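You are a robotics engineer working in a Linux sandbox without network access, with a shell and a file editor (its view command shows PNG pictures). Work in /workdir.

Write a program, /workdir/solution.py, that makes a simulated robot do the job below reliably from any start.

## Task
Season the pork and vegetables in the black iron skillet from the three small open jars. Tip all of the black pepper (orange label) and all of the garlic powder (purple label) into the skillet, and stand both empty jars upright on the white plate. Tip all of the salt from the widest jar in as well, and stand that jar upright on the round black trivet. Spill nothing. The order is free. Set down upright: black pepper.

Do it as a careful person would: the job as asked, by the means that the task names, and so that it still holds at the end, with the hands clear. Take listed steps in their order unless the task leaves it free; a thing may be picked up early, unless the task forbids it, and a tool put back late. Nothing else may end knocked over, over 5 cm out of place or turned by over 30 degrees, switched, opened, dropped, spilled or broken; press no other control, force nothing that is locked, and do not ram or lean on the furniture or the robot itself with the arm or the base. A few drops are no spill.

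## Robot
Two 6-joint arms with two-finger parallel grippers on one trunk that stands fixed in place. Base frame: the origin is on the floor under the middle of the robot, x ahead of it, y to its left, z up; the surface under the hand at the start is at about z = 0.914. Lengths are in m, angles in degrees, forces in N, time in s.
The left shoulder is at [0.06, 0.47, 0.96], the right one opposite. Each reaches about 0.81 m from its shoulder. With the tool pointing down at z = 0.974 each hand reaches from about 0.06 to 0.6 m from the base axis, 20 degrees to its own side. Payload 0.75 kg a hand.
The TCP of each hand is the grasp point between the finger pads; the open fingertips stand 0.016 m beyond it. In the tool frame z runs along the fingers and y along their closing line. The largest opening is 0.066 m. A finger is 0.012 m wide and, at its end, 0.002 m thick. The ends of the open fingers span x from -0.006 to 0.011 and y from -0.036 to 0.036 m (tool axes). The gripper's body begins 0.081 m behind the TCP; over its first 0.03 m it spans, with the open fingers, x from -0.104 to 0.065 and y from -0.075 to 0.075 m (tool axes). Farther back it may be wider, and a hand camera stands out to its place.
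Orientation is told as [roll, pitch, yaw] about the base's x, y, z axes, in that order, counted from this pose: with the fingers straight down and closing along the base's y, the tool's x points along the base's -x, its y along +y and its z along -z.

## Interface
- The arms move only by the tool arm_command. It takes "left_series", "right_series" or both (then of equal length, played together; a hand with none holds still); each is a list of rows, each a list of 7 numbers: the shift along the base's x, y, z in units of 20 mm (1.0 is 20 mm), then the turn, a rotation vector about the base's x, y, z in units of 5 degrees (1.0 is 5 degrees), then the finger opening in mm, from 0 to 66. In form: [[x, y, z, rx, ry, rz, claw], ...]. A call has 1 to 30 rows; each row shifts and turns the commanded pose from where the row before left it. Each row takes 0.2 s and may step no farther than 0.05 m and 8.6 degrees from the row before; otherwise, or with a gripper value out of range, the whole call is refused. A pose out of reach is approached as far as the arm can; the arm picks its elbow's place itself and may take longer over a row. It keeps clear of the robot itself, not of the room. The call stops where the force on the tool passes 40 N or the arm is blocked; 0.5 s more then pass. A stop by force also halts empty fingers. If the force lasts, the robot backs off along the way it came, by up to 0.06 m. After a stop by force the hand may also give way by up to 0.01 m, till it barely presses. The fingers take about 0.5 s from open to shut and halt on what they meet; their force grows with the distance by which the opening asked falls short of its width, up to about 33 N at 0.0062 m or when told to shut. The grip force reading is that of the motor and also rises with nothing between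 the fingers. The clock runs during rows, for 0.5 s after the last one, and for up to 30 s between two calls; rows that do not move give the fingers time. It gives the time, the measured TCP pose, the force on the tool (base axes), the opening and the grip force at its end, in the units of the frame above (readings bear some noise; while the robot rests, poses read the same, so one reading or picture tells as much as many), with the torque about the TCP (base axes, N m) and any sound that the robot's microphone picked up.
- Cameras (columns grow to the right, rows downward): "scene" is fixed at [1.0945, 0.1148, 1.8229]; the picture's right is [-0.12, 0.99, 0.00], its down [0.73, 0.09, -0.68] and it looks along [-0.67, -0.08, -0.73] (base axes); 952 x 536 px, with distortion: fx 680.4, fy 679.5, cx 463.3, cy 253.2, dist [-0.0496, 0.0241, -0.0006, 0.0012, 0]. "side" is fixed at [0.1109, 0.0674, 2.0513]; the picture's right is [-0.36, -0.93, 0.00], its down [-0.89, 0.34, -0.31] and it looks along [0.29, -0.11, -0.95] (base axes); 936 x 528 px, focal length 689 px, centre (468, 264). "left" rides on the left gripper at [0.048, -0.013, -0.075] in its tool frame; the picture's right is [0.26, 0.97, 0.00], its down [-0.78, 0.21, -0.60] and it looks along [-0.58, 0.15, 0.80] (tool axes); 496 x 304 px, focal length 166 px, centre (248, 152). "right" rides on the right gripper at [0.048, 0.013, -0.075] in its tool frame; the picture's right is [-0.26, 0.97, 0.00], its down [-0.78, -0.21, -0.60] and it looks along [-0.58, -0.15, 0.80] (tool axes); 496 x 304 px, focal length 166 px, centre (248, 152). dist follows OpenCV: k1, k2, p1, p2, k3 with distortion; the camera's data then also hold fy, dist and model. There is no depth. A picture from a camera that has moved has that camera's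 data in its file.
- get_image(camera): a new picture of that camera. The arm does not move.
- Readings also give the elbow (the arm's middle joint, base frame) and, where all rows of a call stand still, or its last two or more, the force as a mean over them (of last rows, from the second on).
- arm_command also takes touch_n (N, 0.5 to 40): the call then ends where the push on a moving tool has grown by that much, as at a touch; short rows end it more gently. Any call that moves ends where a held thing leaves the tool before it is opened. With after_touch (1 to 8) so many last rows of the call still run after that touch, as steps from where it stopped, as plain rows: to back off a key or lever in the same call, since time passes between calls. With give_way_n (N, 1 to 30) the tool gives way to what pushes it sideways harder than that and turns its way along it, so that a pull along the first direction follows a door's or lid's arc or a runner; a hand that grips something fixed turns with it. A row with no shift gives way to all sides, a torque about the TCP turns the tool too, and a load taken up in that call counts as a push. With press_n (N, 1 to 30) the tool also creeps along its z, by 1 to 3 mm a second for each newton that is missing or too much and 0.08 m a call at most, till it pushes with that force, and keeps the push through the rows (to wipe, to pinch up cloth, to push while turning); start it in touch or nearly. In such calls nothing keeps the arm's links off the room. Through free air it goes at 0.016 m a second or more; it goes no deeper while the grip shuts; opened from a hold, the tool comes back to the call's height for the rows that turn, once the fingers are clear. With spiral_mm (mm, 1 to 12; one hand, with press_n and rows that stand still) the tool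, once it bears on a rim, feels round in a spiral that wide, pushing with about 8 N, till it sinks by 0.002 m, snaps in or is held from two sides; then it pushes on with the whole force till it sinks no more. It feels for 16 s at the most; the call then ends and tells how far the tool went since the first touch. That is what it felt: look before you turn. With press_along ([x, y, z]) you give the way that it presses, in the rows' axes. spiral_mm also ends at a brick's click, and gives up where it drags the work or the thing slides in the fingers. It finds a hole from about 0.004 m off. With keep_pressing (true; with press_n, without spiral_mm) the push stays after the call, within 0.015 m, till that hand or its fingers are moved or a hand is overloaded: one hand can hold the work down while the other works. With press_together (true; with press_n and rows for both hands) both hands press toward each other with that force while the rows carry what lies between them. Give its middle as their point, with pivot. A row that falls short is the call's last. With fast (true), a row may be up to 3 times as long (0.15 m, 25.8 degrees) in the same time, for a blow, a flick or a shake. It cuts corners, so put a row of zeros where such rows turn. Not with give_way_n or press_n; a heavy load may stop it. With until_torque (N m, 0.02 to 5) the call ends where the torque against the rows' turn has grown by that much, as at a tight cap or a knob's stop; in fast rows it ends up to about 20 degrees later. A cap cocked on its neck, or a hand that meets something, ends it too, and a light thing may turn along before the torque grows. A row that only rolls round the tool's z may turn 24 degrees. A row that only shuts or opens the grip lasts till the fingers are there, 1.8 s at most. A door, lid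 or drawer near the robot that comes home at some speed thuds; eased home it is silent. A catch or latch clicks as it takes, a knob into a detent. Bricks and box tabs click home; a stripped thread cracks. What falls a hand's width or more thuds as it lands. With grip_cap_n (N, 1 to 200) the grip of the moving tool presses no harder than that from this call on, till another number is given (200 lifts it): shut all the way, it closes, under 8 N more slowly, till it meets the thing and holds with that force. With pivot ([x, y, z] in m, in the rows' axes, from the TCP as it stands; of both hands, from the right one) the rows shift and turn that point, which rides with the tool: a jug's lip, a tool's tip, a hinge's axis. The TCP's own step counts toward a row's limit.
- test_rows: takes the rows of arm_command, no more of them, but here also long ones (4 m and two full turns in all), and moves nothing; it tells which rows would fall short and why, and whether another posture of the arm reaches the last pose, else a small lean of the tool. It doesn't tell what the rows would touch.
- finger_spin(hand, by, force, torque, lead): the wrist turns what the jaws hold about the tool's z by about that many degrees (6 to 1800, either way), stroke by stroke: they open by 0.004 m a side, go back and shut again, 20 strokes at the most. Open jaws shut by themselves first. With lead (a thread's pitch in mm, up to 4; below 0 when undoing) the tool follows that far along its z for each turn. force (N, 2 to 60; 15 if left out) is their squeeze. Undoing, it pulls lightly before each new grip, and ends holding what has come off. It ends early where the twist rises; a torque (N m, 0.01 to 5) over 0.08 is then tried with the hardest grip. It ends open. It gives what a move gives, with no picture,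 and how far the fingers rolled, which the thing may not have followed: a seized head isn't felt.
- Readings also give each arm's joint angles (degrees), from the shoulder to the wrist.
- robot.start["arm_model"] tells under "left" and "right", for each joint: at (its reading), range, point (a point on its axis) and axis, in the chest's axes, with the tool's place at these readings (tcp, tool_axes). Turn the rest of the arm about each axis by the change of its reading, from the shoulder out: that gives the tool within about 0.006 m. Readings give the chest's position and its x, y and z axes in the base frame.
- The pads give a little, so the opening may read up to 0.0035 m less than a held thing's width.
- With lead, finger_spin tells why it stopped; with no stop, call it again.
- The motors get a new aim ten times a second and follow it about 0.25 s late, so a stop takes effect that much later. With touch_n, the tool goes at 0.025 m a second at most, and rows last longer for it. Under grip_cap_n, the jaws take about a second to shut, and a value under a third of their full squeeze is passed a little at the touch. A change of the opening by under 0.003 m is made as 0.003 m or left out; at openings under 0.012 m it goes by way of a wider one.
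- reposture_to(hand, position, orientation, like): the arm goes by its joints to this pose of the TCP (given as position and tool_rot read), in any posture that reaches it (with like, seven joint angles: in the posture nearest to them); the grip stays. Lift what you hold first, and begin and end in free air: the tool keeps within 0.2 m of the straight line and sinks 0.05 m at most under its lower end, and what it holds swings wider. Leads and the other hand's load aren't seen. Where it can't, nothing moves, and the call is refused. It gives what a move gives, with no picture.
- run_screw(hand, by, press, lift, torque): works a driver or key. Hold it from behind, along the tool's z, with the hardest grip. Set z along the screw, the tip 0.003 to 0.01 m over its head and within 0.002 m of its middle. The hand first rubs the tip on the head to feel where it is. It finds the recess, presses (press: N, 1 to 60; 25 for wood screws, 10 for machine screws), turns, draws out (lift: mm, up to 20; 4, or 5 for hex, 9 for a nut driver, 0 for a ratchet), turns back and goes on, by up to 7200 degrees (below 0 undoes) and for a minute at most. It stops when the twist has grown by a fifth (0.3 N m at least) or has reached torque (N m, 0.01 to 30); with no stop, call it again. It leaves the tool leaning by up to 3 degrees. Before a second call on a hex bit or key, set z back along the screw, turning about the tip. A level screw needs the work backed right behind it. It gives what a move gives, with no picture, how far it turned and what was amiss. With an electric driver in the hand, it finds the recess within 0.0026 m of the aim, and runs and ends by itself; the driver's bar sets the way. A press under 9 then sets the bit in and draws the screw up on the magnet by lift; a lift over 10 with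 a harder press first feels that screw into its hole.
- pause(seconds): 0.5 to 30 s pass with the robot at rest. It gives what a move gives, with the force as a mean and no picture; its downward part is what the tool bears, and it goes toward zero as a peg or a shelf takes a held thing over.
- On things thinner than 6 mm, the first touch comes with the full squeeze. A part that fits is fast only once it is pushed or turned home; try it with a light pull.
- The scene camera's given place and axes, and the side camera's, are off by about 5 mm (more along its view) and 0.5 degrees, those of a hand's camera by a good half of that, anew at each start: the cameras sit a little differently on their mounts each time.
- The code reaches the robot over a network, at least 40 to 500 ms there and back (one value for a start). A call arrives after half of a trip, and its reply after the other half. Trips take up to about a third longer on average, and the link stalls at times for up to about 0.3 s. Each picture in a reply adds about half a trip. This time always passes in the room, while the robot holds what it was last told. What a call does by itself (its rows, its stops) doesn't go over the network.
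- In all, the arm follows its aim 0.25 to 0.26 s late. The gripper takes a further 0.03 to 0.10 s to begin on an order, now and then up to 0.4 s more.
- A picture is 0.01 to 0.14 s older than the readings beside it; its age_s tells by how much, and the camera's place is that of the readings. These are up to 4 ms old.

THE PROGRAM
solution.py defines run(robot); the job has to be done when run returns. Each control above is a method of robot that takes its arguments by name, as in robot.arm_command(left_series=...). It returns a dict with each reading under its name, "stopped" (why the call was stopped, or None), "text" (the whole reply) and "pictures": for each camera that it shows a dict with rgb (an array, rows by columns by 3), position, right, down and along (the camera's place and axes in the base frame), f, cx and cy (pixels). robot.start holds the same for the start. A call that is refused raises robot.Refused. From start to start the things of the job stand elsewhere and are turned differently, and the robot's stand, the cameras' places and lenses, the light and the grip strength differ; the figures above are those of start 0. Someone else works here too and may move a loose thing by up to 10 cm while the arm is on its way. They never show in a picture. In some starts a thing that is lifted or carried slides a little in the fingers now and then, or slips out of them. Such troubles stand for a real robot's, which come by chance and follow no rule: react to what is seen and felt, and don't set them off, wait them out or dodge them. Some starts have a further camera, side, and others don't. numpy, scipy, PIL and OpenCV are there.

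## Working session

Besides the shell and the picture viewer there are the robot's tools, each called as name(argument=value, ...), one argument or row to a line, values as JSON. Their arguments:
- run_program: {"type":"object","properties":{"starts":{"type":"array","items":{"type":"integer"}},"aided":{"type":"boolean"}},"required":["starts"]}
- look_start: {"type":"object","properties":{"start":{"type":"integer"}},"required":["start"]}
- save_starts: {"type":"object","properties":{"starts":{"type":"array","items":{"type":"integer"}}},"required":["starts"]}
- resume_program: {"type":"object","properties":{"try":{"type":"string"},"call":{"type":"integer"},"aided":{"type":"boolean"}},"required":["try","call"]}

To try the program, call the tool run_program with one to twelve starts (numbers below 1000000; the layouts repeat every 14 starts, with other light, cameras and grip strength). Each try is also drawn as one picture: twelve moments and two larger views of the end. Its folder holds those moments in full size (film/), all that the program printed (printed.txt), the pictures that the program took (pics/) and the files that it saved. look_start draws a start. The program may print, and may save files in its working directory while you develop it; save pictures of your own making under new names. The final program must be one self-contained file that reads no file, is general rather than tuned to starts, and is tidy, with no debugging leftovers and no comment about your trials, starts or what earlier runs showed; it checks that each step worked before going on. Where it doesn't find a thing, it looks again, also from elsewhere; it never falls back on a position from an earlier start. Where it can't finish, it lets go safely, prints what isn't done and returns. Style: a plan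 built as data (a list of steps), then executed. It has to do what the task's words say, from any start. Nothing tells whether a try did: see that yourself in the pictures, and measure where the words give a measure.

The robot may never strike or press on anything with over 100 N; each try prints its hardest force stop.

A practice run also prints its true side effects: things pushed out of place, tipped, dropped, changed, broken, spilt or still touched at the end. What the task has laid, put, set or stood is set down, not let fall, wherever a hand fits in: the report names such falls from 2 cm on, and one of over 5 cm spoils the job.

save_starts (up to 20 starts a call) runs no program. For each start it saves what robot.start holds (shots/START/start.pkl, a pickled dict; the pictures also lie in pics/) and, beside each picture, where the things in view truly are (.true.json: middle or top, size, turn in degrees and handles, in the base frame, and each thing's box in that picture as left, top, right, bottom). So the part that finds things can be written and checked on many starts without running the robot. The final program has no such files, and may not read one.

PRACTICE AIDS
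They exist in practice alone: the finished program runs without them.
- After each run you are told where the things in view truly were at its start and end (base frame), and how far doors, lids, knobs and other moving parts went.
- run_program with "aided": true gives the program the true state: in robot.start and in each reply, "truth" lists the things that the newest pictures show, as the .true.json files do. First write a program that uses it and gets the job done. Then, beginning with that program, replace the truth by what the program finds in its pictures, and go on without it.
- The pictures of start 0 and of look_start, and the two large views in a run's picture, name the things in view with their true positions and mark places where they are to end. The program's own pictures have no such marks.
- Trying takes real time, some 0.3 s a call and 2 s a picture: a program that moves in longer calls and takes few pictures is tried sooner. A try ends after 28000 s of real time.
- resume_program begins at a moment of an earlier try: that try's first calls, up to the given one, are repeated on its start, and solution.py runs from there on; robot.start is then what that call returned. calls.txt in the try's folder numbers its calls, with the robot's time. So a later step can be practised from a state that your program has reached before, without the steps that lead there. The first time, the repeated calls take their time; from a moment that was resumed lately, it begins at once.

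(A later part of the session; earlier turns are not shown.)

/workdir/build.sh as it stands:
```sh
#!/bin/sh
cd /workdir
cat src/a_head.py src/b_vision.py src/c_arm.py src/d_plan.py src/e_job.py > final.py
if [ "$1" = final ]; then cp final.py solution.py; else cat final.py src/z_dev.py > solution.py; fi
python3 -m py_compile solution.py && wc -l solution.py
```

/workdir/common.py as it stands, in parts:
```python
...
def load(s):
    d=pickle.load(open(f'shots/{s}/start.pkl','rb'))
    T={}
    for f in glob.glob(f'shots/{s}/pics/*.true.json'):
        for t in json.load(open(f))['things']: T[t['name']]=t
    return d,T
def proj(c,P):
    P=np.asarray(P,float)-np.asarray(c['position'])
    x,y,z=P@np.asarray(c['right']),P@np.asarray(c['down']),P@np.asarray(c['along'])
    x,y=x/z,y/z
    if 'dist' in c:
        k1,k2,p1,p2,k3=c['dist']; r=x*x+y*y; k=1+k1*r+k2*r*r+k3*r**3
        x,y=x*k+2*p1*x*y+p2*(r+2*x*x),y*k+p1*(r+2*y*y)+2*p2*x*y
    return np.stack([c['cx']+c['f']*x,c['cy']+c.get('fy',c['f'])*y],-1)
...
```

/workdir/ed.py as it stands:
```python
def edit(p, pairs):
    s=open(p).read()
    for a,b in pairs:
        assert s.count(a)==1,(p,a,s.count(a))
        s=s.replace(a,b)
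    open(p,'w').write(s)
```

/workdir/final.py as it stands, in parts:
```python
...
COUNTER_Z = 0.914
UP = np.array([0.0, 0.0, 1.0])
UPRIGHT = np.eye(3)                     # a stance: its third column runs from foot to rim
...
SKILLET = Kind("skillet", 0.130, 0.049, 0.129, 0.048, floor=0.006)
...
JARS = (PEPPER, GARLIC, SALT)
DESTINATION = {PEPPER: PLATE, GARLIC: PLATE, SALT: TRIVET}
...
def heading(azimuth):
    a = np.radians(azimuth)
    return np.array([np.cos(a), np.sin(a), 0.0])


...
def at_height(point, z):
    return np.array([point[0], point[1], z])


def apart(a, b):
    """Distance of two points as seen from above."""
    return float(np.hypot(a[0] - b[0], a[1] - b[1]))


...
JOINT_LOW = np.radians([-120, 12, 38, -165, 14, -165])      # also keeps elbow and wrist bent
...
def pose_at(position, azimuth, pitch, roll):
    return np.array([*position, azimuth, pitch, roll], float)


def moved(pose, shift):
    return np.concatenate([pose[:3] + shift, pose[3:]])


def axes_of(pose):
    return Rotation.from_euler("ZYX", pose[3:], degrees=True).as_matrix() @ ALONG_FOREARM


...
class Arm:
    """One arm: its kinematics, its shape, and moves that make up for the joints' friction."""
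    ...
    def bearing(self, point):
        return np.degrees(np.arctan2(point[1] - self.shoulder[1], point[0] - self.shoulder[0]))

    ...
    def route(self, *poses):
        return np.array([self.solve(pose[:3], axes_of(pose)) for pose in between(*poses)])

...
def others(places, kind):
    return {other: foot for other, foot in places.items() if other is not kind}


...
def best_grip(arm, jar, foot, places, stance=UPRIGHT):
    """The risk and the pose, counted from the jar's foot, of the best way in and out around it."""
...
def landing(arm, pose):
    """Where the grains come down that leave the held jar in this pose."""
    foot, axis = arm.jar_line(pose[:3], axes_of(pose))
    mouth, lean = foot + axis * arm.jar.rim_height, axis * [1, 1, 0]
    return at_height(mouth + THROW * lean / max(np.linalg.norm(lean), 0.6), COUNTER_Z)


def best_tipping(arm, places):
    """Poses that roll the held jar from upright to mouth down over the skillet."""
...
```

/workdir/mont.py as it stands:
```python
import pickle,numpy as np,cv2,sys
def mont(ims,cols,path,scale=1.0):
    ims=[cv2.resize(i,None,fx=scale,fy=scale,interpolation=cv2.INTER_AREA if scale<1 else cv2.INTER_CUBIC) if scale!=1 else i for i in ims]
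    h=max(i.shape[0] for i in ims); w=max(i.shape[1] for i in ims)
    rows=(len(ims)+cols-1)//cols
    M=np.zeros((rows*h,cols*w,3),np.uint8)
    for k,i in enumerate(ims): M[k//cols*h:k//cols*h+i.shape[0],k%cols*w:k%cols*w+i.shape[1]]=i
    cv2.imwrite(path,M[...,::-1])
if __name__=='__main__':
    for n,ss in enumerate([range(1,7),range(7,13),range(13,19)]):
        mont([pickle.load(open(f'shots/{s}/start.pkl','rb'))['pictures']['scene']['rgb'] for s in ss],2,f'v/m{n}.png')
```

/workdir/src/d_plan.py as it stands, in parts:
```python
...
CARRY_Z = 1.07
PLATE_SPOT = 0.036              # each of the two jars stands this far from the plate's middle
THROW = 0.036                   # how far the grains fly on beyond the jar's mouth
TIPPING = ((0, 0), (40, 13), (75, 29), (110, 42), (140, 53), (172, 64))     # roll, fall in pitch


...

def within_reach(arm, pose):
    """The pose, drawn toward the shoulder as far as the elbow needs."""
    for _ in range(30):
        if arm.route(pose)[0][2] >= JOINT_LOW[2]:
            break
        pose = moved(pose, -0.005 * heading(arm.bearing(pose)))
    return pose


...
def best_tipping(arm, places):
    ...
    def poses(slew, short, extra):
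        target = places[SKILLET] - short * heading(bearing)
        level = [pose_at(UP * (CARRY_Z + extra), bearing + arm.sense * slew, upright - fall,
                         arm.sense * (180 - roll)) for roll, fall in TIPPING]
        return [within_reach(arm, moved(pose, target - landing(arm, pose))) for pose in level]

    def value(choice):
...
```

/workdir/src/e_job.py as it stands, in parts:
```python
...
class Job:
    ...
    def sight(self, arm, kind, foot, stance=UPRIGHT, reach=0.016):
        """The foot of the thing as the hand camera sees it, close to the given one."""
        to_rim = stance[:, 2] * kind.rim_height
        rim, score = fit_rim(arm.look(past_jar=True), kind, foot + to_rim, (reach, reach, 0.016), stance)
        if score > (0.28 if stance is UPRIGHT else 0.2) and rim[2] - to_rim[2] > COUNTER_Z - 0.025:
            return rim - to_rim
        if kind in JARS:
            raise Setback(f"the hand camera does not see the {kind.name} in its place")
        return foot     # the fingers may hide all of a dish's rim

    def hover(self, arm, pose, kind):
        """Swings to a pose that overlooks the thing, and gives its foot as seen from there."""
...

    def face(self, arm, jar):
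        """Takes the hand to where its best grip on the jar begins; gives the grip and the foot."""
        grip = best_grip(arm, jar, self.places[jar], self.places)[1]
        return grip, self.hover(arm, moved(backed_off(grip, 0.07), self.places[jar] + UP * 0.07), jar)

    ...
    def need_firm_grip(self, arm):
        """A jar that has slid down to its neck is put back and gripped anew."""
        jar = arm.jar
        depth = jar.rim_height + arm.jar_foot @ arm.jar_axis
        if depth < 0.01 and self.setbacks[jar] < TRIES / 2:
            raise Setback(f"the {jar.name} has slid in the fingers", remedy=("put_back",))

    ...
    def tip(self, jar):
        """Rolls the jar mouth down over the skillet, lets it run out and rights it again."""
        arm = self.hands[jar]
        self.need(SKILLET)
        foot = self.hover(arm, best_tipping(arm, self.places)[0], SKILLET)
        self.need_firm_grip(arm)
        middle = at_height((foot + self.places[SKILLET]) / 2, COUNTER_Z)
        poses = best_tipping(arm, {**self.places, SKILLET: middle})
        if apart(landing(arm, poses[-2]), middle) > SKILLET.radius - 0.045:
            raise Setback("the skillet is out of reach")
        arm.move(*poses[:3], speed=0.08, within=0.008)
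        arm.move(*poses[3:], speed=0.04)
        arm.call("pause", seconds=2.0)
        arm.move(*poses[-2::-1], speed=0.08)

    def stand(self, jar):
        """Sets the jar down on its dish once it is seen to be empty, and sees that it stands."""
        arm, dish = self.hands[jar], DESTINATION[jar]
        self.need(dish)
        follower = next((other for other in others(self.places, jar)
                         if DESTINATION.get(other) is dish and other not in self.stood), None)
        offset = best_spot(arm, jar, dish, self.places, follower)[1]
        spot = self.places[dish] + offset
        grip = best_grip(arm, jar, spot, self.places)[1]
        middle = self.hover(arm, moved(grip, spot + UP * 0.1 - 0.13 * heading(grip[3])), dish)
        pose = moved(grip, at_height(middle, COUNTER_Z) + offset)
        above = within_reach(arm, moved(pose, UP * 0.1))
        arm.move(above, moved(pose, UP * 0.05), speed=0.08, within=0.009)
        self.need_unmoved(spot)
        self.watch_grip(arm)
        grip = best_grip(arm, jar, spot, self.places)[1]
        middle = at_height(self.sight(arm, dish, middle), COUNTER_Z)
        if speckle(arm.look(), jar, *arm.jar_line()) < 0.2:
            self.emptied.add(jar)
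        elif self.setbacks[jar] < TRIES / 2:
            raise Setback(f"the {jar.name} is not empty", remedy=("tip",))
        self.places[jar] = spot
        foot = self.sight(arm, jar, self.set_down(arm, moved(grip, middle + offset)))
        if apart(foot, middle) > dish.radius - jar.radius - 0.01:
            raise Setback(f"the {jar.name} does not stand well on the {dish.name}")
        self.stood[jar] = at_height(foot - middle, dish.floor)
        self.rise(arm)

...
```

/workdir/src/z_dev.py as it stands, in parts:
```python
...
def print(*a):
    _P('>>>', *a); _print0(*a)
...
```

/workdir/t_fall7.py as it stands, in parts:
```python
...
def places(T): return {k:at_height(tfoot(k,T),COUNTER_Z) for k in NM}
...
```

```bash
cd /workdir; python3 - <<'EOF'
import glob,re,numpy as np
out=[]
for f in sorted(glob.glob('runs/01[5-9]*/out.txt')+glob.glob('runs/02*/out.txt')+glob.glob('runs/03[12]*/out.txt')):
    best={}
    for l in open(f):
        m=re.match(r'\d+ (\S+) t([\d.]+) ([lr]) (\d+) d \[(.*?)\] at \[(.*?)\] F \[(.*?)\]',l)
        if m and 'set_down' not in m[1] and 'set_claw' not in m[1]:
            F=np.linalg.norm([float(x) for x in m[7].split(',')])
            if F>best.get(m[3],(0,))[0]: best[m[3]]=(round(F,1),m[1],m[4],m[6])
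    for h,b in best.items(): out.append((b[0],f[5:-8],h,b[1:]))
out.sort(reverse=True)
print(len(out), np.percentile([o[0] for o in out],[10,50,75,90,97]))
for o in out[:16]: print(o)
EOF
```

```text
78 [22.88  27.6   30.475 32.25  34.628]
(np.float64(35.7), '015_start5', 'l', ('tip/hover/swing/follow', '10', ' 0.4691 -0.0088  1.0692'))
(np.float64(35.2), '023_start5', 'l', ('tip/hover/swing/follow', '10', ' 0.4635 -0.0128  1.0683'))
(np.float64(35.0), '018_start6', 'l', ('tip/hover/swing/follow', '14', '0.5227 0.0398 1.0658'))
(np.float64(33.8), '019_start1', 'r', ('tip/hover/swing/follow', '4', ' 0.5167 -0.0377  1.0702'))
(np.float64(33.2), '023_start2', 'r', ('tip/hover/swing/follow', '14', ' 0.5218 -0.0396  1.0628'))
(np.float64(33.0), '032_start9', 'r', ('tip/hover/swing/follow', '14', ' 0.5195 -0.0435  1.0663'))
(np.float64(32.9), '019_start7', 'r', ('tip/hover/swing/follow', '3', ' 0.5212 -0.0381  1.0703'))
(np.float64(32.6), '018_start3', 'r', ('tip/move/follow', '3', ' 0.621  -0.0258  1.0654'))
(np.float64(32.1), '016_start7', 'r', ('tip/hover/swing/follow', '12', ' 0.5211 -0.0397  1.0761'))
(np.float64(32.0), '019_start7', 'l', ('tip/hover/swing/follow', '10', '0.5215 0.041  1.0688'))
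(np.float64(32.0), '018_start6', 'r', ('tip/hover/swing/follow', '12', ' 0.5258 -0.0414  1.0702'))
(np.float64(31.9), '017_start1', 'r', ('take/close_on/move/follow', '8', ' 0.7064 -0.2412  0.9467'))
(np.float64(31.7), '032_start1', 'r', ('take/close_on/move/follow', '8', ' 0.7072 -0.2451  0.9499'))
(np.float64(31.3), '018_start2', 'l', ('tip/hover/swing/follow', '24', '0.518  0.0307 1.0659'))
(np.float64(31.1), '018_start2', 'r', ('tip/hover/swing/follow', '28', ' 0.5231 -0.0411  1.0575'))
(np.float64(30.9), '018_start8', 'r', ('tip/hover/swing/follow', '28', ' 0.4976 -0.0143  1.0572'))
```

```bash
cd /workdir; cat common.py | head -30; cat > t_bend.py <<'EOF'
import sys, numpy as np, importlib.util
from common import load
spec=importlib.util.spec_from_file_location('S','final.py'); S=importlib.util.module_from_spec(spec); spec.loader.exec_module(S)
np.set_printoptions(precision=0,suppress=True,linewidth=200)
class R: pass
NM={S.PEPPER:'black pepper jar',S.GARLIC:'garlic powder jar',S.SALT:'coarse salt jar',S.SKILLET:'iron skillet',S.PLATE:'side plate',S.TRIVET:'trivet'}
for s in range(14):
    d,T=load(s); r=R(); r.start=d
    pl={k:np.array([T[n]['centre'][0]-(0.0625 if k is S.SKILLET else 0),T[n]['centre'][1],0.914]) for k,n in NM.items()}
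    for jar in (S.PEPPER,S.SALT):
        arms=[S.Arm(r,'left'),S.Arm(r,'right')]
        arm=min(arms,key=lambda a:S.apart(a.shoulder,pl[S.DESTINATION[jar]]))
        g=S.best_grip(arm,jar,pl[jar],pl)[1]; ax=S.axes_of(g)
        arm.jar=jar; arm.sense=np.sign(g[3]-arm.bearing(pl[jar])); arm.jar_axis=ax.T@S.UP; arm.jar_foot=ax.T@(-g[:3]); arm.reading=dict(d); arm.reading[arm.side+'_width']=2*jar.radius-0.003
        P=S.best_tipping(arm,S.others(pl,jar))
        print(s,jar.name[:5],arm.side[0],int(arm.sense),'bend',np.degrees([arm.route(p)[0][2] for p in P]),'miss',np.array([S.apart(S.landing(arm,p),pl[S.SKILLET])*1000 for p in P]))
EOF
python3 t_bend.py
```

```text
import pickle,json,glob,numpy as np,cv2
from mont import mont
def load(s):
    d=pickle.load(open(f'shots/{s}/start.pkl','rb'))
    T={}
    for f in glob.glob(f'shots/{s}/pics/*.true.json'):
        for t in json.load(open(f))['things']: T[t['name']]=t
    return d,T
def proj(c,P):
    P=np.asarray(P,float)-np.asarray(c['position'])
    x,y,z=P@np.asarray(c['right']),P@np.asarray(c['down']),P@np.asarray(c['along'])
    x,y=x/z,y/z
    if 'dist' in c:
        k1,k2,p1,p2,k3=c['dist']; r=x*x+y*y; k=1+k1*r+k2*r*r+k3*r**3
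        x,y=x*k+2*p1*x*y+p2*(r+2*x*x),y*k+p1*(r+2*y*y)+2*p2*x*y
    return np.stack([c['cx']+c['f']*x,c['cy']+c.get('fy',c['f'])*y],-1)
np.set_printoptions(precision=4,suppress=True,linewidth=200)
def circ(c,r,z,n=90):
    a=np.linspace(0,2*np.pi,n,endpoint=False)
    return np.stack([c[0]+r*np.cos(a),c[1]+r*np.sin(a),np.full(n,z)],1)
def draw(im,c,P,col,sc=1,closed=True):
    z=(P-np.asarray(c['position']))@np.asarray(c['along'])
    uv=(proj(c,P)+0.5)*sc-0.5
    for (u,v),zz in zip(uv,z):
        if zz>0.01 and abs(u)<5000 and abs(v)<5000: cv2.circle(im,(int(round(u)),int(round(v))),0 if sc<3 else 1,col,-1)
def loadlog(d):
    L=pickle.load(open(d+'/log.pkl','rb')); T={}
    for tag,r in L:
        for t in r.get('truth',[]): T.setdefault(t['name'],t)
    return L,T
0 black l 1 bend [44. 46. 57. 64. 68. 71.] miss [0. 0. 0. 0. 0. 0.]
0 salt  r 1 bend [44. 46. 57. 64. 68. 71.] miss [0. 0. 0. 0. 0. 0.]
1 black l -1 bend [39. 39. 39. 39. 40. 42.] miss [65. 60. 35. 15.  5.  0.]
1 salt  r -1 bend [39. 39. 39. 39. 40. 39.] miss [130. 125. 100.  80.  70.  60.]
2 black l 1 bend [40. 40. 40. 39. 40. 45.] miss [60. 55. 30. 10.  0.  0.]
2 salt  r 1 bend [40. 40. 40. 39. 40. 45.] miss [60. 55. 30. 10.  0.  0.]
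3 black l -1 bend [40. 40. 40. 39. 40. 39.] miss [95. 90. 65. 45. 35. 25.]
3 salt  r 1 bend [39. 39. 41. 50. 55. 59.] miss [25. 20.  0.  0.  0.  0.]
4 black l -1 bend [40. 40. 40. 39. 40. 45.] miss [60. 55. 30. 10.  0.  0.]
4 salt  r 1 bend [40. 40. 40. 39. 40. 45.] miss [60. 55. 30. 10.  0.  0.]
5 black l -1 bend [39. 39. 39. 38. 39. 44.] miss [60. 55. 30. 10.  0.  0.]
5 salt  r 1 bend [45. 47. 57. 64. 69. 72.] miss [0. 0. 0. 0. 0. 0.]
6 black l -1 bend [40. 40. 40. 39. 40. 45.] miss [60. 55. 30. 10.  0.  0.]
6 salt  r -1 bend [40. 40. 40. 39. 40. 44.] miss [60. 55. 30. 10.  0.  0.]
7 black l -1 bend [40. 40. 40. 39. 40. 45.] miss [60. 55. 30. 10.  0.  0.]
7 salt  r -1 bend [40. 40. 40. 39. 40. 45.] miss [60. 55. 30. 10.  0.  0.]
8 black l -1 bend [40. 40. 42. 51. 56. 60.] miss [25. 20.  0.  0.  0.  0.]
8 salt  r 1 bend [40. 40. 42. 51. 56. 60.] miss [25. 20.  0.  0.  0.  0.]
9 black l 1 bend [40. 40. 40. 39. 40. 45.] miss [60. 55. 30. 10.  0.  0.]
9 salt  r 1 bend [40. 40. 40. 39. 40. 45.] miss [60. 55. 30. 10.  0.  0.]
10 black l -1 bend [45. 47. 57. 64. 69. 72.] miss [0. 0. 0. 0. 0. 0.]
10 salt  r 1 bend [39. 39. 39. 38. 39. 44.] miss [60. 55. 30. 10.  0.  0.]
11 black l -1 bend [39. 39. 39. 38. 40. 44.] miss [60. 55. 30. 10.  0.  0.]
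11 salt  r 1 bend [45. 47. 57. 64. 69. 72.] miss [0. 0. 0. 0. 0. 0.]
12 black l -1 bend [45. 47. 57. 64. 69. 72.] miss [0. 0. 0. 0. 0. 0.]
12 salt  r 1 bend [39. 39. 39. 38. 39. 44.] miss [60. 55. 30. 10.  0.  0.]
13 black l -1 bend [40. 42. 53. 60. 65. 68.] miss [0. 0. 0. 0. 0. 0.]
13 salt  r 1 bend [69. 71. 79. 85. 89. 92.] miss [0. 0. 0. 0. 0. 0.]
```

```bash
cd /workdir; cp -r src src_bak_1430; python3 - <<'EOF'
from ed import edit
edit('src/e_job.py',[
("""        if score > (0.28 if stance is UPRIGHT else 0.2) and rim[2] - to_rim[2] > COUNTER_Z - 0.025:
            return rim - to_rim
""","""        enough = 0.4 if kind not in JARS else 0.28 if stance is UPRIGHT else 0.2
        if score > enough and rim[2] - to_rim[2] > COUNTER_Z - 0.025:
            return rim - to_rim
"""),
("""        return foot     # the fingers may hide all of a dish's rim
""","""        return foot     # the fingers may hide most of a dish's rim
"""),
("""        middle = self.hover(arm, moved(grip, spot + UP * 0.1 - 0.13 * heading(grip[3])), dish)
        pose = moved(grip, at_height(middle, COUNTER_Z) + offset)
""","""        middle = self.survey(arm, moved(grip, spot + UP * 0.1 - 0.13 * heading(grip[3])), dish)
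        pose = moved(grip, middle + offset)
"""),
("""        foot = self.hover(arm, best_tipping(arm, self.places)[0], SKILLET)
        self.need_firm_grip(arm)
        middle = at_height((foot + self.places[SKILLET]) / 2, COUNTER_Z)
""","""        middle = self.survey(arm, best_tipping(arm, self.places)[0], SKILLET)
        self.need_firm_grip(arm)
"""),
("""    def face(self, arm, jar):
""","""    def survey(self, arm, pose, dish):
        \"\"\"The dish's foot, by the map and by the hand camera from that pose together.\"\"\"
        seen = self.hover(arm, pose, dish)
        return at_height((seen + self.places[dish]) / 2, COUNTER_Z)

    def face(self, arm, jar):
"""),
])
edit('src/d_plan.py',[
("""TIPPING = ((0, 0), (40, 13), (75, 29), (110, 42), (140, 53), (172, 64))     # roll, fall in pitch
""","""TIPPING = (                     # roll, fall in pitch, and bend that the elbow keeps to spare
    (0, 0, 14), (40, 13, 5), (75, 29, 0), (110, 42, 0), (140, 53, 0), (172, 64, 0))
"""),
("""def within_reach(arm, pose):
    \"\"\"The pose, drawn toward the shoulder as far as the elbow needs.\"\"\"
    for _ in range(30):
        if arm.route(pose)[0][2] >= JOINT_LOW[2]:
""","""def within_reach(arm, pose, spare=0):
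    \"\"\"The pose, drawn toward the shoulder as far as the elbow needs, with degrees to spare.\"\"\"
    for _ in range(40):
        if arm.route(pose)[0][2] >= JOINT_LOW[2] + np.radians(spare):
"""),
("""        target = places[SKILLET] - short * heading(bearing)
        level = [pose_at(UP * (CARRY_Z + extra), bearing + arm.sense * slew, upright - fall,
                         arm.sense * (180 - roll)) for roll, fall in TIPPING]
        return [within_reach(arm, moved(pose, target - landing(arm, pose))) for pose in level]
""","""        target, tipping = places[SKILLET] - short * heading(bearing), []
        for roll, fall, spare in TIPPING:
            pose = pose_at(UP * (CARRY_Z + extra), bearing + arm.sense * slew, upright - fall,
                           arm.sense * (180 - roll))
            tipping.append(within_reach(arm, moved(pose, target - landing(arm, pose)), spare))
        return tipping
"""),
])
EOF
./build.sh; python3 t_bend.py | head -12
```

```text
1376 solution.py
0 black l 1 bend [52. 46. 57. 64. 68. 71.] miss [20.  0.  0.  0.  0.  0.]
0 salt  r 1 bend [52. 46. 57. 64. 68. 71.] miss [20.  0.  0.  0.  0.  0.]
1 black l -1 bend [52. 44. 39. 39. 40. 42.] miss [95. 70. 35. 15.  5.  0.]
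1 salt  r -1 bend [52. 44. 39. 39. 40. 39.] miss [160. 135. 100.  80.  70.  60.]
2 black l 1 bend [53. 45. 40. 39. 40. 45.] miss [90. 65. 30. 10.  0.  0.]
2 salt  r 1 bend [52. 45. 40. 39. 40. 45.] miss [90. 65. 30. 10.  0.  0.]
3 black l -1 bend [52. 44. 40. 39. 40. 39.] miss [125. 100.  65.  45.  35.  25.]
3 salt  r 1 bend [54. 44. 41. 50. 55. 59.] miss [60. 30.  0.  0.  0.  0.]
4 black l -1 bend [52. 44. 40. 39. 40. 45.] miss [90. 65. 30. 10.  0.  0.]
4 salt  r 1 bend [52. 44. 40. 39. 40. 45.] miss [90. 65. 30. 10.  0.  0.]
5 black l -1 bend [54. 44. 39. 38. 39. 44.] miss [95. 65. 30. 10.  0.  0.]
5 salt  r 1 bend [53. 47. 57. 64. 69. 72.] miss [20.  0.  0.  0.  0.  0.]
```

```bash
cd /workdir; python3 - <<'EOF'
import os,numpy as np
from common import load
for s in sorted(map(int,os.listdir('shots')),key=lambda s:(s%14,s)):
    if s%14 in (1,3,2):
        d,T=load(s)
        print(s%14,s,[T[n]['centre'][:2] for n in ('iron skillet','coarse salt jar','trivet','side plate')],np.round(d['chest position'],3), np.round(d['arm_model']['right']['point'][1],3))
EOF
```

```text
1 1 [[0.673, 0.05], [0.706, -0.247], [0.545, -0.298], [0.547, 0.311]] [ 0.   -0.    0.96] [ 0.06 -0.47  0.  ]
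1 15 [[0.673, 0.05], [0.706, -0.247], [0.545, -0.298], [0.547, 0.311]] [-0.   -0.    0.96] [ 0.06 -0.47  0.  ]
2 2 [[0.623, 0.0], [0.65, -0.267], [0.489, -0.276], [0.504, 0.274]] [-0.   -0.    0.96] [ 0.06 -0.47  0.  ]
2 16 [[0.623, 0.0], [0.65, -0.267], [0.489, -0.276], [0.504, 0.274]] [ 0.   -0.    0.96] [ 0.06 -0.47  0.  ]
2 100 [[0.623, 0.0], [0.65, -0.267], [0.489, -0.276], [0.504, 0.274]] [0.   0.   0.96] [ 0.06 -0.47  0.  ]
2 5000 [[0.623, 0.0], [0.65, -0.267], [0.489, -0.276], [0.504, 0.274]] [-0.   -0.    0.96] [ 0.06 -0.47  0.  ]
3 3 [[0.623, -0.05], [0.651, -0.351], [0.5, -0.31], [0.499, 0.216]] [0.   0.   0.96] [ 0.06 -0.47  0.  ]
3 17 [[0.623, -0.05], [0.651, -0.351], [0.5, -0.31], [0.499, 0.216]] [ 0.   -0.    0.96] [ 0.06 -0.47  0.  ]
3 101 [[0.623, -0.05], [0.651, -0.351], [0.5, -0.31], [0.499, 0.216]] [-0.    0.    0.96] [ 0.06 -0.47  0.  ]
3 5001 [[0.623, -0.05], [0.651, -0.351], [0.5, -0.31], [0.499, 0.216]] [-0.   -0.    0.96] [ 0.06 -0.47  0.  ]
3 654321 [[0.623, -0.05], [0.651, -0.351], [0.5, -0.31], [0.499, 0.216]] [-0.    0.    0.96] [ 0.06 -0.47  0.  ]
```

```bash
cd /workdir; python3 - <<'EOF'
import cv2,glob,json,numpy as np
from common import proj,circ,draw
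from mont import mont
ims=[]
for r in ['033_start309','032_start1','019_start1','017_start1']:
    fs=sorted(glob.glob(f'runs/{r}/pics/*_side.png'))
    if not fs: print('none',r); continue
    f=fs[-1]; im=cv2.imread(f); c=json.load(open(f[:-3]+'json'))
    if 'position' not in c: print(c.keys())
    u,v=proj(c,[0.61,0.05,0.93]).astype(int)
    ims.append(cv2.resize(np.clip(im[v-100:v+100,u-100:u+100].astype(float)*1.6,0,255).astype(np.uint8),None,fx=2.2,fy=2.2,interpolation=cv2.INTER_CUBIC))
cv2.imwrite('m.png',np.hstack(ims))
print(c)
EOF
```

```text
{'position': [0.5162, -0.1224, 2.1072], 'right': [0.9298, -0.3681, 0.0], 'down': [-0.3641, -0.9197, -0.147], 'along': [0.0541, 0.1367, -0.9891], 'f': 438.9, 'cx': 468.0, 'cy': 264.0, 'age_s': 0.07}
```

View /workdir/m.png

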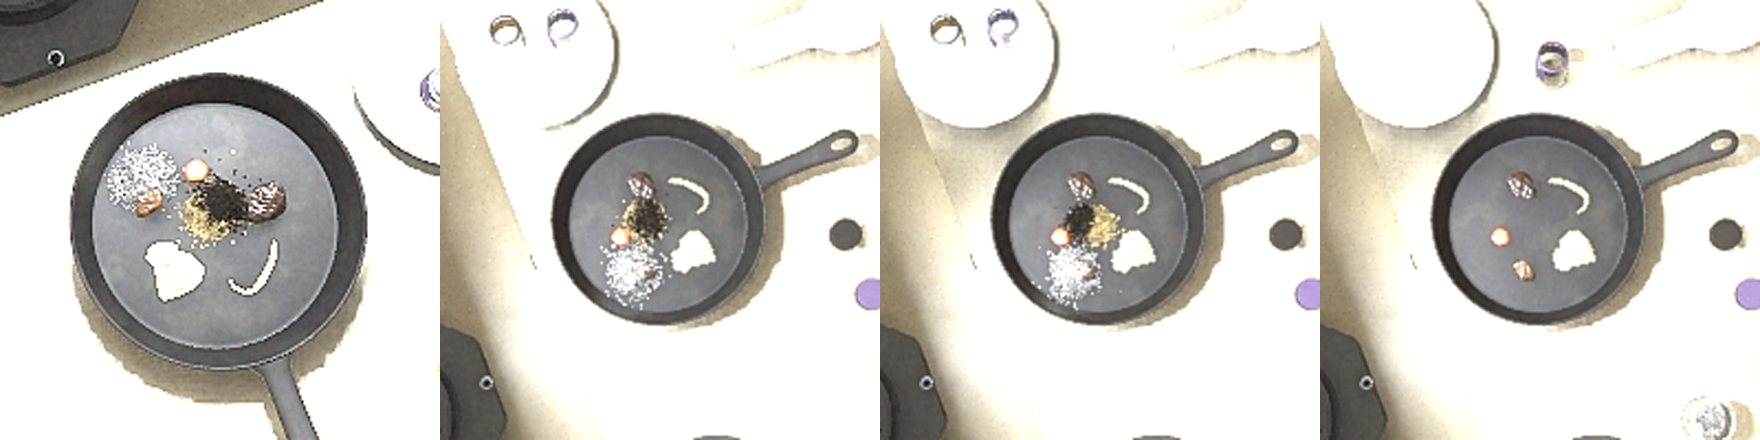

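```bash
cd /workdir; python3 - <<'EOF'
from ed import edit
edit('src/e_job.py',[("SKILLET.radius - 0.045:","SKILLET.radius - SCATTER:")])
edit('src/d_plan.py',[("""THROW = 0.036                   # how far the grains fly on beyond the jar's mouth
""","""THROW = 0.036                   # how far the grains fly on beyond the jar's mouth
SCATTER = 0.033                 # how far they spread around where they land
""")])
EOF
./build.sh
```

```text
1377 solution.py
```

run_program(
  starts=[309,301,401,404],
  aided=true,
)

```text
start 309: the program ran to its end; ended at 384 s after 235 calls; force stops 0; side effects: none; picture: runs/038_start309/film.png
truly, at the start (base frame, m): coarse salt jar middle [0.706, -0.247, 0.954], turned 25.0 degrees; iron skillet middle [0.673, 0.05, 0.945], turned 0.0 degrees; trivet middle [0.545, -0.298, 0.923], turned -97.0 degrees; garlic powder jar middle [0.698, 0.223, 0.957], turned -155.0 degrees; side plate middle [0.547, 0.311, 0.924], turned -4.0 degrees; black pepper jar middle [0.694, 0.401, 0.957], turned 158.0 degrees; oven mode dial middle [0.417, -0.58, 0.812], turned to 0.0 degrees (shut 0.0, open 270.0); rice glass middle [0.59, -0.7, 0.96], turned -90.0 degrees
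truly, at the end (base frame, m): coarse salt jar middle [0.554, -0.3, 0.972], turned 20.0 degrees; iron skillet middle [0.673, 0.05, 0.945], turned 0.0 degrees; trivet middle [0.545, -0.298, 0.923], turned -97.0 degrees; garlic powder jar middle [0.574, 0.278, 0.963], turned -155.0 degrees; side plate middle [0.547, 0.311, 0.924], turned -4.0 degrees; black pepper jar middle [0.524, 0.326, 0.963], turned 139.0 degrees; oven mode dial middle [0.417, -0.58, 0.812], turned to 0.0 degrees (shut 0.0, open 270.0); rice glass middle [0.59, -0.7, 0.96], turned -90.0 degrees
truly, parts that move: oven mode dial turns from 0 (shut) to 270 (open) degrees: 0 at the start, 0 to 0 on the way, 0 at the end; rear left burner knob turns from 0 (shut) to 150 (open) degrees: 0 at the start, 0 to 0 on the way, 0 at the end; front left burner knob turns from 0 (shut) to 150 (open) degrees: 0 at the start, 0 to 0 on the way, 0 at the end; pepper mill crank turns from 0 (shut) to 360 (open) degrees: 0 at the start, 0 to 0 on the way, 0 at the end; top drawer slides from 0 (shut) to 475 (open) mm: 0 at the start, 0 to 0 on the way, 0 at the end
tip, black pepper jar: the black pepper jar slipped out of the fingers
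All three jars are emptied and stand in place.

start 301: the program ran to its end; ended at 348 s after 219 calls; force stops 0; side effects: none; picture: runs/038_start301/film.png
truly, at the start (base frame, m): coarse salt jar middle [0.618, -0.225, 0.954], turned 152.0 degrees; iron skillet middle [0.623, 0.0, 0.945], turned 0.0 degrees; trivet middle [0.513, -0.377, 0.923], turned 176.0 degrees; garlic powder jar middle [0.662, 0.185, 0.957], turned 161.0 degrees; side plate middle [0.5, 0.29, 0.924], turned -82.0 degrees; black pepper jar middle [0.655, 0.422, 0.957], turned -147.0 degrees; oven mode dial middle [0.367, -0.63, 0.812], turned to 0.0 degrees (shut 0.0, open 270.0); rice glass middle [0.54, -0.75, 0.96], turned -90.0 degrees
truly, at the end (base frame, m): coarse salt jar middle [0.51, -0.374, 0.972], turned 138.0 degrees; iron skillet middle [0.623, 0.0, 0.945], turned 0.0 degrees; trivet middle [0.513, -0.377, 0.923], turned 176.0 degrees; garlic powder jar middle [0.531, 0.272, 0.963], turned 168.0 degrees; side plate middle [0.5, 0.29, 0.924], turned -82.0 degrees; black pepper jar middle [0.468, 0.311, 0.963], turned -154.0 degrees; oven mode dial middle [0.367, -0.63, 0.812], turned to 0.0 degrees (shut 0.0, open 270.0); rice glass middle [0.54, -0.75, 0.96], turned -90.0 degrees
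truly, parts that move: oven mode dial turns from 0 (shut) to 270 (open) degrees: 0 at the start, 0 to 0 on the way, 0 at the end; rear left burner knob turns from 0 (shut) to 150 (open) degrees: 0 at the start, 0 to 0 on the way, 0 at the end; top drawer slides from 0 (shut) to 475 (open) mm: 0 at the start, 0 to 0 on the way, 0 at the end; front left burner knob turns from 0 (shut) to 150 (open) degrees: 0 at the start, 0 to 0 on the way, 0 at the end; pepper mill crank turns from 0 (shut) to 360 (open) degrees: 0 at the start, 0 to 0 on the way, 0 at the end; second drawer slides from 0 (shut) to 475 (open) mm: 0 at the start, 0 to 0 on the way, 0 at the end
All three jars are emptied and stand in place.

start 401: the program ran to its end; ended at 325 s after 209 calls; force stops 0; side effects: none; picture: runs/038_start401/film.png
truly, at the start (base frame, m): coarse salt jar middle [0.651, -0.256, 0.954], turned -2.0 degrees; iron skillet middle [0.623, 0.0, 0.945], turned 0.0 degrees; trivet middle [0.488, -0.291, 0.923], turned 81.0 degrees; garlic powder jar middle [0.657, 0.188, 0.957], turned 132.0 degrees; side plate middle [0.492, 0.27, 0.924], turned 4.0 degrees; black pepper jar middle [0.658, 0.434, 0.957], turned 23.0 degrees; oven mode dial middle [0.367, -0.63, 0.812], turned to 0.0 degrees (shut 0.0, open 270.0); rice glass middle [0.54, -0.75, 0.96], turned -90.0 degrees
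truly, at the end (base frame, m): coarse salt jar middle [0.491, -0.29, 0.972], turned -25.0 degrees; iron skillet middle [0.623, 0.0, 0.945], turned 0.0 degrees; trivet middle [0.488, -0.291, 0.923], turned 81.0 degrees; garlic powder jar middle [0.53, 0.257, 0.963], turned 133.0 degrees; side plate middle [0.492, 0.27, 0.924], turned 4.0 degrees; black pepper jar middle [0.459, 0.273, 0.963], turned 1.0 degrees; oven mode dial middle [0.367, -0.63, 0.812], turned to 0.0 degrees (shut 0.0, open 270.0); rice glass middle [0.54, -0.75, 0.96], turned -90.0 degrees
truly, parts that move: oven mode dial turns from 0 (shut) to 270 (open) degrees: 0 at the start, 0 to 0 on the way, 0 at the end; top drawer slides from 0 (shut) to 475 (open) mm: 0 at the start, 0 to 0 on the way, 0 at the end; rear left burner knob turns from 0 (shut) to 150 (open) degrees: 0 at the start, 0 to 0 on the way, 0 at the end; pepper mill crank turns from 0 (shut) to 360 (open) degrees: 0 at the start, 0 to 0 on the way, 0 at the end; front left burner knob turns from 0 (shut) to 150 (open) degrees: 0 at the start, 0 to 0 on the way, 0 at the end
All three jars are emptied and stand in place.

start 404: the program ran to its end; ended at 430 s after 216 calls; force stops 0; side effects: none; picture: runs/038_start404/film.png
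truly, at the start (base frame, m): coarse salt jar middle [0.613, -0.148, 0.954], turned 81.0 degrees; iron skillet middle [0.573, 0.05, 0.945], turned 0.0 degrees; trivet middle [0.429, -0.198, 0.923], turned 86.0 degrees; garlic powder jar middle [0.595, 0.268, 0.957], turned -108.0 degrees; side plate middle [0.428, 0.333, 0.924], turned -93.0 degrees; black pepper jar middle [0.594, 0.393, 0.957], turned -19.0 degrees; carrot slice middle [0.46, 0.05, 0.925], turned -90.0 degrees; oven mode dial middle [0.317, -0.58, 0.812], turned to 0.0 degrees (shut 0.0, open 270.0); rice glass middle [0.49, -0.7, 0.96], turned -90.0 degrees; smoked pork chunk middle [0.509, 0.097, 0.928], turned -90.0 degrees; smoked pork chunk middle [0.471, -0.001, 0.928], turned -90.0 degrees; onion sliver middle [0.561, 0.069, 0.923], turned -90.0 degrees; onion piece middle [0.521, -0.004, 0.925], turned -83.0 degrees; onion piece middle [0.539, 0.004, 0.922], turned -90.0 degrees; rear left burner knob middle [0.669, -0.443, 0.925], turned to 0.0 degrees (shut 0.0, open 150.0); front left burner knob middle [0.669, -0.543, 0.925], turned to 0.0 degrees (shut 0.0, open 150.0)
truly, at the end (base frame, m): coarse salt jar middle [0.425, -0.2, 0.972], turned 75.0 degrees; iron skillet middle [0.573, 0.05, 0.945], turned 0.0 degrees; trivet middle [0.429, -0.198, 0.923], turned 86.0 degrees; garlic powder jar middle [0.448, 0.3, 0.963], turned -110.0 degrees; side plate middle [0.428, 0.333, 0.924], turned -93.0 degrees; black pepper jar middle [0.415, 0.362, 0.963], turned -24.0 degrees; oven mode dial middle [0.317, -0.58, 0.812], turned to 0.0 degrees (shut 0.0, open 270.0); rice glass middle [0.49, -0.7, 0.96], turned -90.0 degrees; carrot slice middle [0.46, 0.05, 0.925], turned -90.0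 degrees; smoked pork chunk middle [0.509, 0.097, 0.928], turned -90.0 degrees; rear left burner knob middle [0.669, -0.443, 0.925], turned to 0.0 degrees (shut 0.0, open 150.0); smoked pork chunk middle [0.471, -0.001, 0.928], turned -90.0 degrees; front left burner knob middle [0.669, -0.543, 0.925], turned to 0.0 degrees (shut 0.0, open 150.0)
truly, parts that move: oven mode dial turns from 0 (shut) to 270 (open) degrees: 0 at the start, 0 to 0 on the way, 0 at the end; rear left burner knob turns from 0 (shut) to 150 (open) degrees: 0 at the start, 0 to 0 on the way, 0 at the end; front left burner knob turns from 0 (shut) to 150 (open) degrees: 0 at the start, 0 to 0 on the way, 0 at the end; top drawer slides from 0 (shut) to 475 (open) mm: 0 at the start, 0 to 0 on the way, 0 at the end; pepper mill crank turns from 0 (shut) to 360 (open) degrees: 0 at the start, 0 to 0 on the way, 0 at the end; second drawer slides from 0 (shut) to 475 (open) mm: 0 at the start, 0 to 0 on the way, 0 at the end
All three jars are emptied and stand in place.
```

```bash
cd /workdir; n=$(grep -n ">>> tip" runs/038_start309/out.txt | cut -d: -f1); sed -n "$((n-32)),$((n+40))p" runs/038_start309/out.txt | cut -c1-170
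```

```text
73 take/face/hover/swing/follow t119.1 l 14 d [117.8 108.1 -16.4] at [0.6536 0.4218 1.0717] F [-21.1, -0.4, -7.8] w 0.0657 
74 take/face/hover/need_unmoved/update_map/fixed_views pic scene
75 take/face/hover/need_unmoved/update_map/fixed_views pic side
76 take/face/hover/look pic left
      locate black pepper jar [0.697 0.401 0.914] err [ 3. -0.  0.]
      fit black pepper jar s0.71 shift [-1.2  2.   4.8] err [1.8 2.  4.8]
77 take/close_on/move/follow t125.1 l 3 d [-11.    2.9 -34.6] at [0.6456 0.4256 1.0184] F [23.3, 0.3, 3.4] w 0.0657 
78 take/close_on/sight/look pic left
      fit black pepper jar s0.64 shift [-1.3 -0.7 -0.8] err [0.5 1.3 4. ]
79 take/close_on/move/follow t126.9 l 3 d [ 20.   -9.4 -28.1] at [0.6602 0.4182 1.0085] F [-18.4, 1.2, -2.2] w 0.0657 
80 take/close_on/move/follow t127.7 l 1 d [ -4.1   0.7 -12.4] at [0.6588 0.4181 1.0021] F [3.5, 0.8, 6.1] w 0.0657 
81 take/close_on/move/follow t128.5 l 1 d [4.8 1.8 9.7] at [0.6616 0.4185 1.0056] F [-19.0, -1.2, -4.3] w 0.0657 
82 take/close_on/sight/look pic left
      fit black pepper jar s0.69 shift [-0.5  1.   0. ] err [-0.   2.3  4. ]
83 take/close_on/move/follow t131.3 l 8 d [ 33.9 -17.7 -49.3] at [0.6933 0.4021 0.9555] F [-19.5, 1.3, -0.9] w 0.0657 
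84 take/close_on/sight/look pic left
      fit black pepper jar s0.65 shift [-1.7  1.1  0.8] err [-1.7  3.4  4.8]
85 take/close_on/set_claw t132.7 l 1 d [0. 0. 0.] at [0.696  0.4021 0.9567] F [1.4, 1.2, 3.7] w 0.0456 
86 take/close_on/set_claw t133.7 l 1 d [0. 0. 0.] at [0.696  0.402  0.9565] F [-7.2, 0.7, 1.2] w 0.0397 
87 take/close_on/set_claw t135.1 l 3 d [0. 0. 0.] at [0.696  0.402  0.9564] F [-7.5, 0.9, 1.3] w 0.0369 
88 take/rise/move/follow t138.3 l 12 d [-12.    3.7 128.6] at [0.6887 0.4041 1.066 ] F [-8.9, 0.3, -8.3] w 0.038 
      TRUE black pepper jar [0.685, 0.404, 1.055] tilt 1
89 take/watch_grip/look pic left
      TRUE black pepper jar [0.679, 0.405, 1.002] tilt 6
      fit black pepper jar s0.86 shift [-1.5  1.5 -2.2] err [ 4.5  2.2 61.2]
      grip ok height 47.9 true 109.0 foot [-35.8684  -0.      32.3967]
90 tip/need/update_map/fixed_views pic scene
      TRUE black pepper jar [0.678, 0.402, 0.958] tilt 3
91 tip/need/update_map/fixed_views pic side
      TRUE black pepper jar [0.682, 0.401, 0.958] tilt 4
92 tip/survey/hover/swing/follow t141.2 l 18 d [-155.5 -298.4    3.6] at [0.6881 0.402  1.069 ] F [-16.5, -0.3, -7.2] w 0.0 stopped in row 1 (left hand): the held thing l
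      TRUE black pepper jar [0.679, 0.4, 0.957] tilt 0
>>> tip, black pepper jar: the black pepper jar slipped out of the fingers
93 recover/set_claw t142.8 l 3 d [0. 0. 0.] at [0.6882 0.4021 1.0689] F [-5.7, 1.0, -2.9] w 0.0659 
94 retrieve/park/follow t149.4 l 30 d [-215.3   40.8   65.6] at [0.4792 0.441  1.1346] F [17.6, -0.7, 8.2] w 0.0659 
95 retrieve/park/follow t154.9 l 24 d [-175.8   28.4   15.4] at [0.3018 0.4716 1.1598] F [12.6, -0.3, 8.1] w 0.0659 
96 retrieve/fixed_views pic scene
97 retrieve/fixed_views pic side
98 take/need/update_map/fixed_views pic scene
99 take/need/update_map/fixed_views pic side
100 take/need/fixed_views pic scene
101 take/need/fixed_views pic side
102 take/face/hover/swing/follow t181.0 l 30 d [226.6 -41.1 -53. ] at [0.5201 0.4305 1.1064] F [-15.4, -0.7, -7.5] w 0.0659 
103 take/face/hover/swing/follow t186.1 l 22 d [119.6 -14.5 -38.5] at [0.6384 0.4155 1.0643] F [-18.1, -0.3, -5.2] w 0.0659 
104 take/face/hover/need_unmoved/update_map/fixed_views pic scene
105 take/face/hover/need_unmoved/update_map/fixed_views pic side
106 take/face/hover/look pic left
      locate black pepper jar [0.684  0.3999 0.914 ] err [ 5. -0.  0.]
      fit black pepper jar s0.67 shift [-2.7  1.8  5. ] err [2.3 1.8 5. ]
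107 take/close_on/move/follow t192.6 l 4 d [-10.1  11.4 -34.3] at [0.6324 0.4251 1.0174] F [17.3, 0.1, 3.7] w 0.0659 
108 take/close_on/sight/look pic left
      fit black pepper jar s0.65 shift [-1.6 -0.2 -1. ] err [0.7 1.5 4. ]
109 take/close_on/move/follow t194.4 l 3 d [ 18.   -9.6 -20.5] at [0.6464 0.4176 1.0096] F [-18.6, 1.3, -2.0] w 0.0659 
110 take/close_on/move/follow t195.2 l 1 d [ -4.9   2.7 -13.2] at [0.6448 0.419  1.0025] F [1.6, -0.3, 6.8] w 0.0659 
111 take/close_on/sight/look pic left
      fit black pepper jar s0.68 shift [-0.7  0.4 -0.8] err [0.1 2.  3.2]
112 take/close_on/move/follow t198.0 l 8 d [ 39.1 -19.8 -39.7] at [0.68   0.4021 0.9559] F [-19.2, 0.7, -0.8] w 0.0659 
113 take/close_on/sight/look pic left
      fit black pepper jar s0.58 shift [-1.8  1.7  0.8] err [-1.8  3.7  4. ]
114 take/close_on/set_claw t199.4 l 1 d [0. 0. 0.] at [0.6814 0.4027 0.9561] F [-19.5, 0.8, -3.2] w 0.0459 
115 take/close_on/set_claw t200.2 l 1 d [0. 0. 0.] at [0.6816 0.4014 0.9566] F [-19.6, 0.2, -2.2] w 0.0399 
116 take/close_on/set_claw t201.6 l 3 d [0. 0. 0.] at [0.6819 0.4016 0.9565] F [-12.9, 1.2, 0.9] w 0.0369 
117 take/rise/move/follow t204.4 l 11 d [  0.2  -0.1 113. ] at [0.6833 0.3996 1.07  ] F [-24.8, 0.0, -9.7] w 0.0369 
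      TRUE black pepper jar [0.681, 0.399, 1.07] tilt 0
118 take/watch_grip/look pic left
      fit black pepper jar s0.87 shift [-0.3 -0.1  8.8] err [-2.5  2.7  5.3]
      grip ok height 37.7 true 43.0 foot [-28.4485   0.      25.3817]
119 tip/need/update_map/fixed_views pic scene
120 tip/need/update_map/fixed_views pic side
121 tip/survey/hover/swing/follow t210.6 l 18 d [-153.1 -290.4   15. ] at [0.5361 0.1081 1.064 ] F [21.0, -13.8, 4.3] w 0.0365 
      TRUE black pepper jar [0.534, 0.111, 1.064] tilt 2
122 tip/survey/hover/need_unmoved/update_map/fixed_views pic scene
123 tip/survey/hover/need_unmoved/update_map/fixed_views pic side
```

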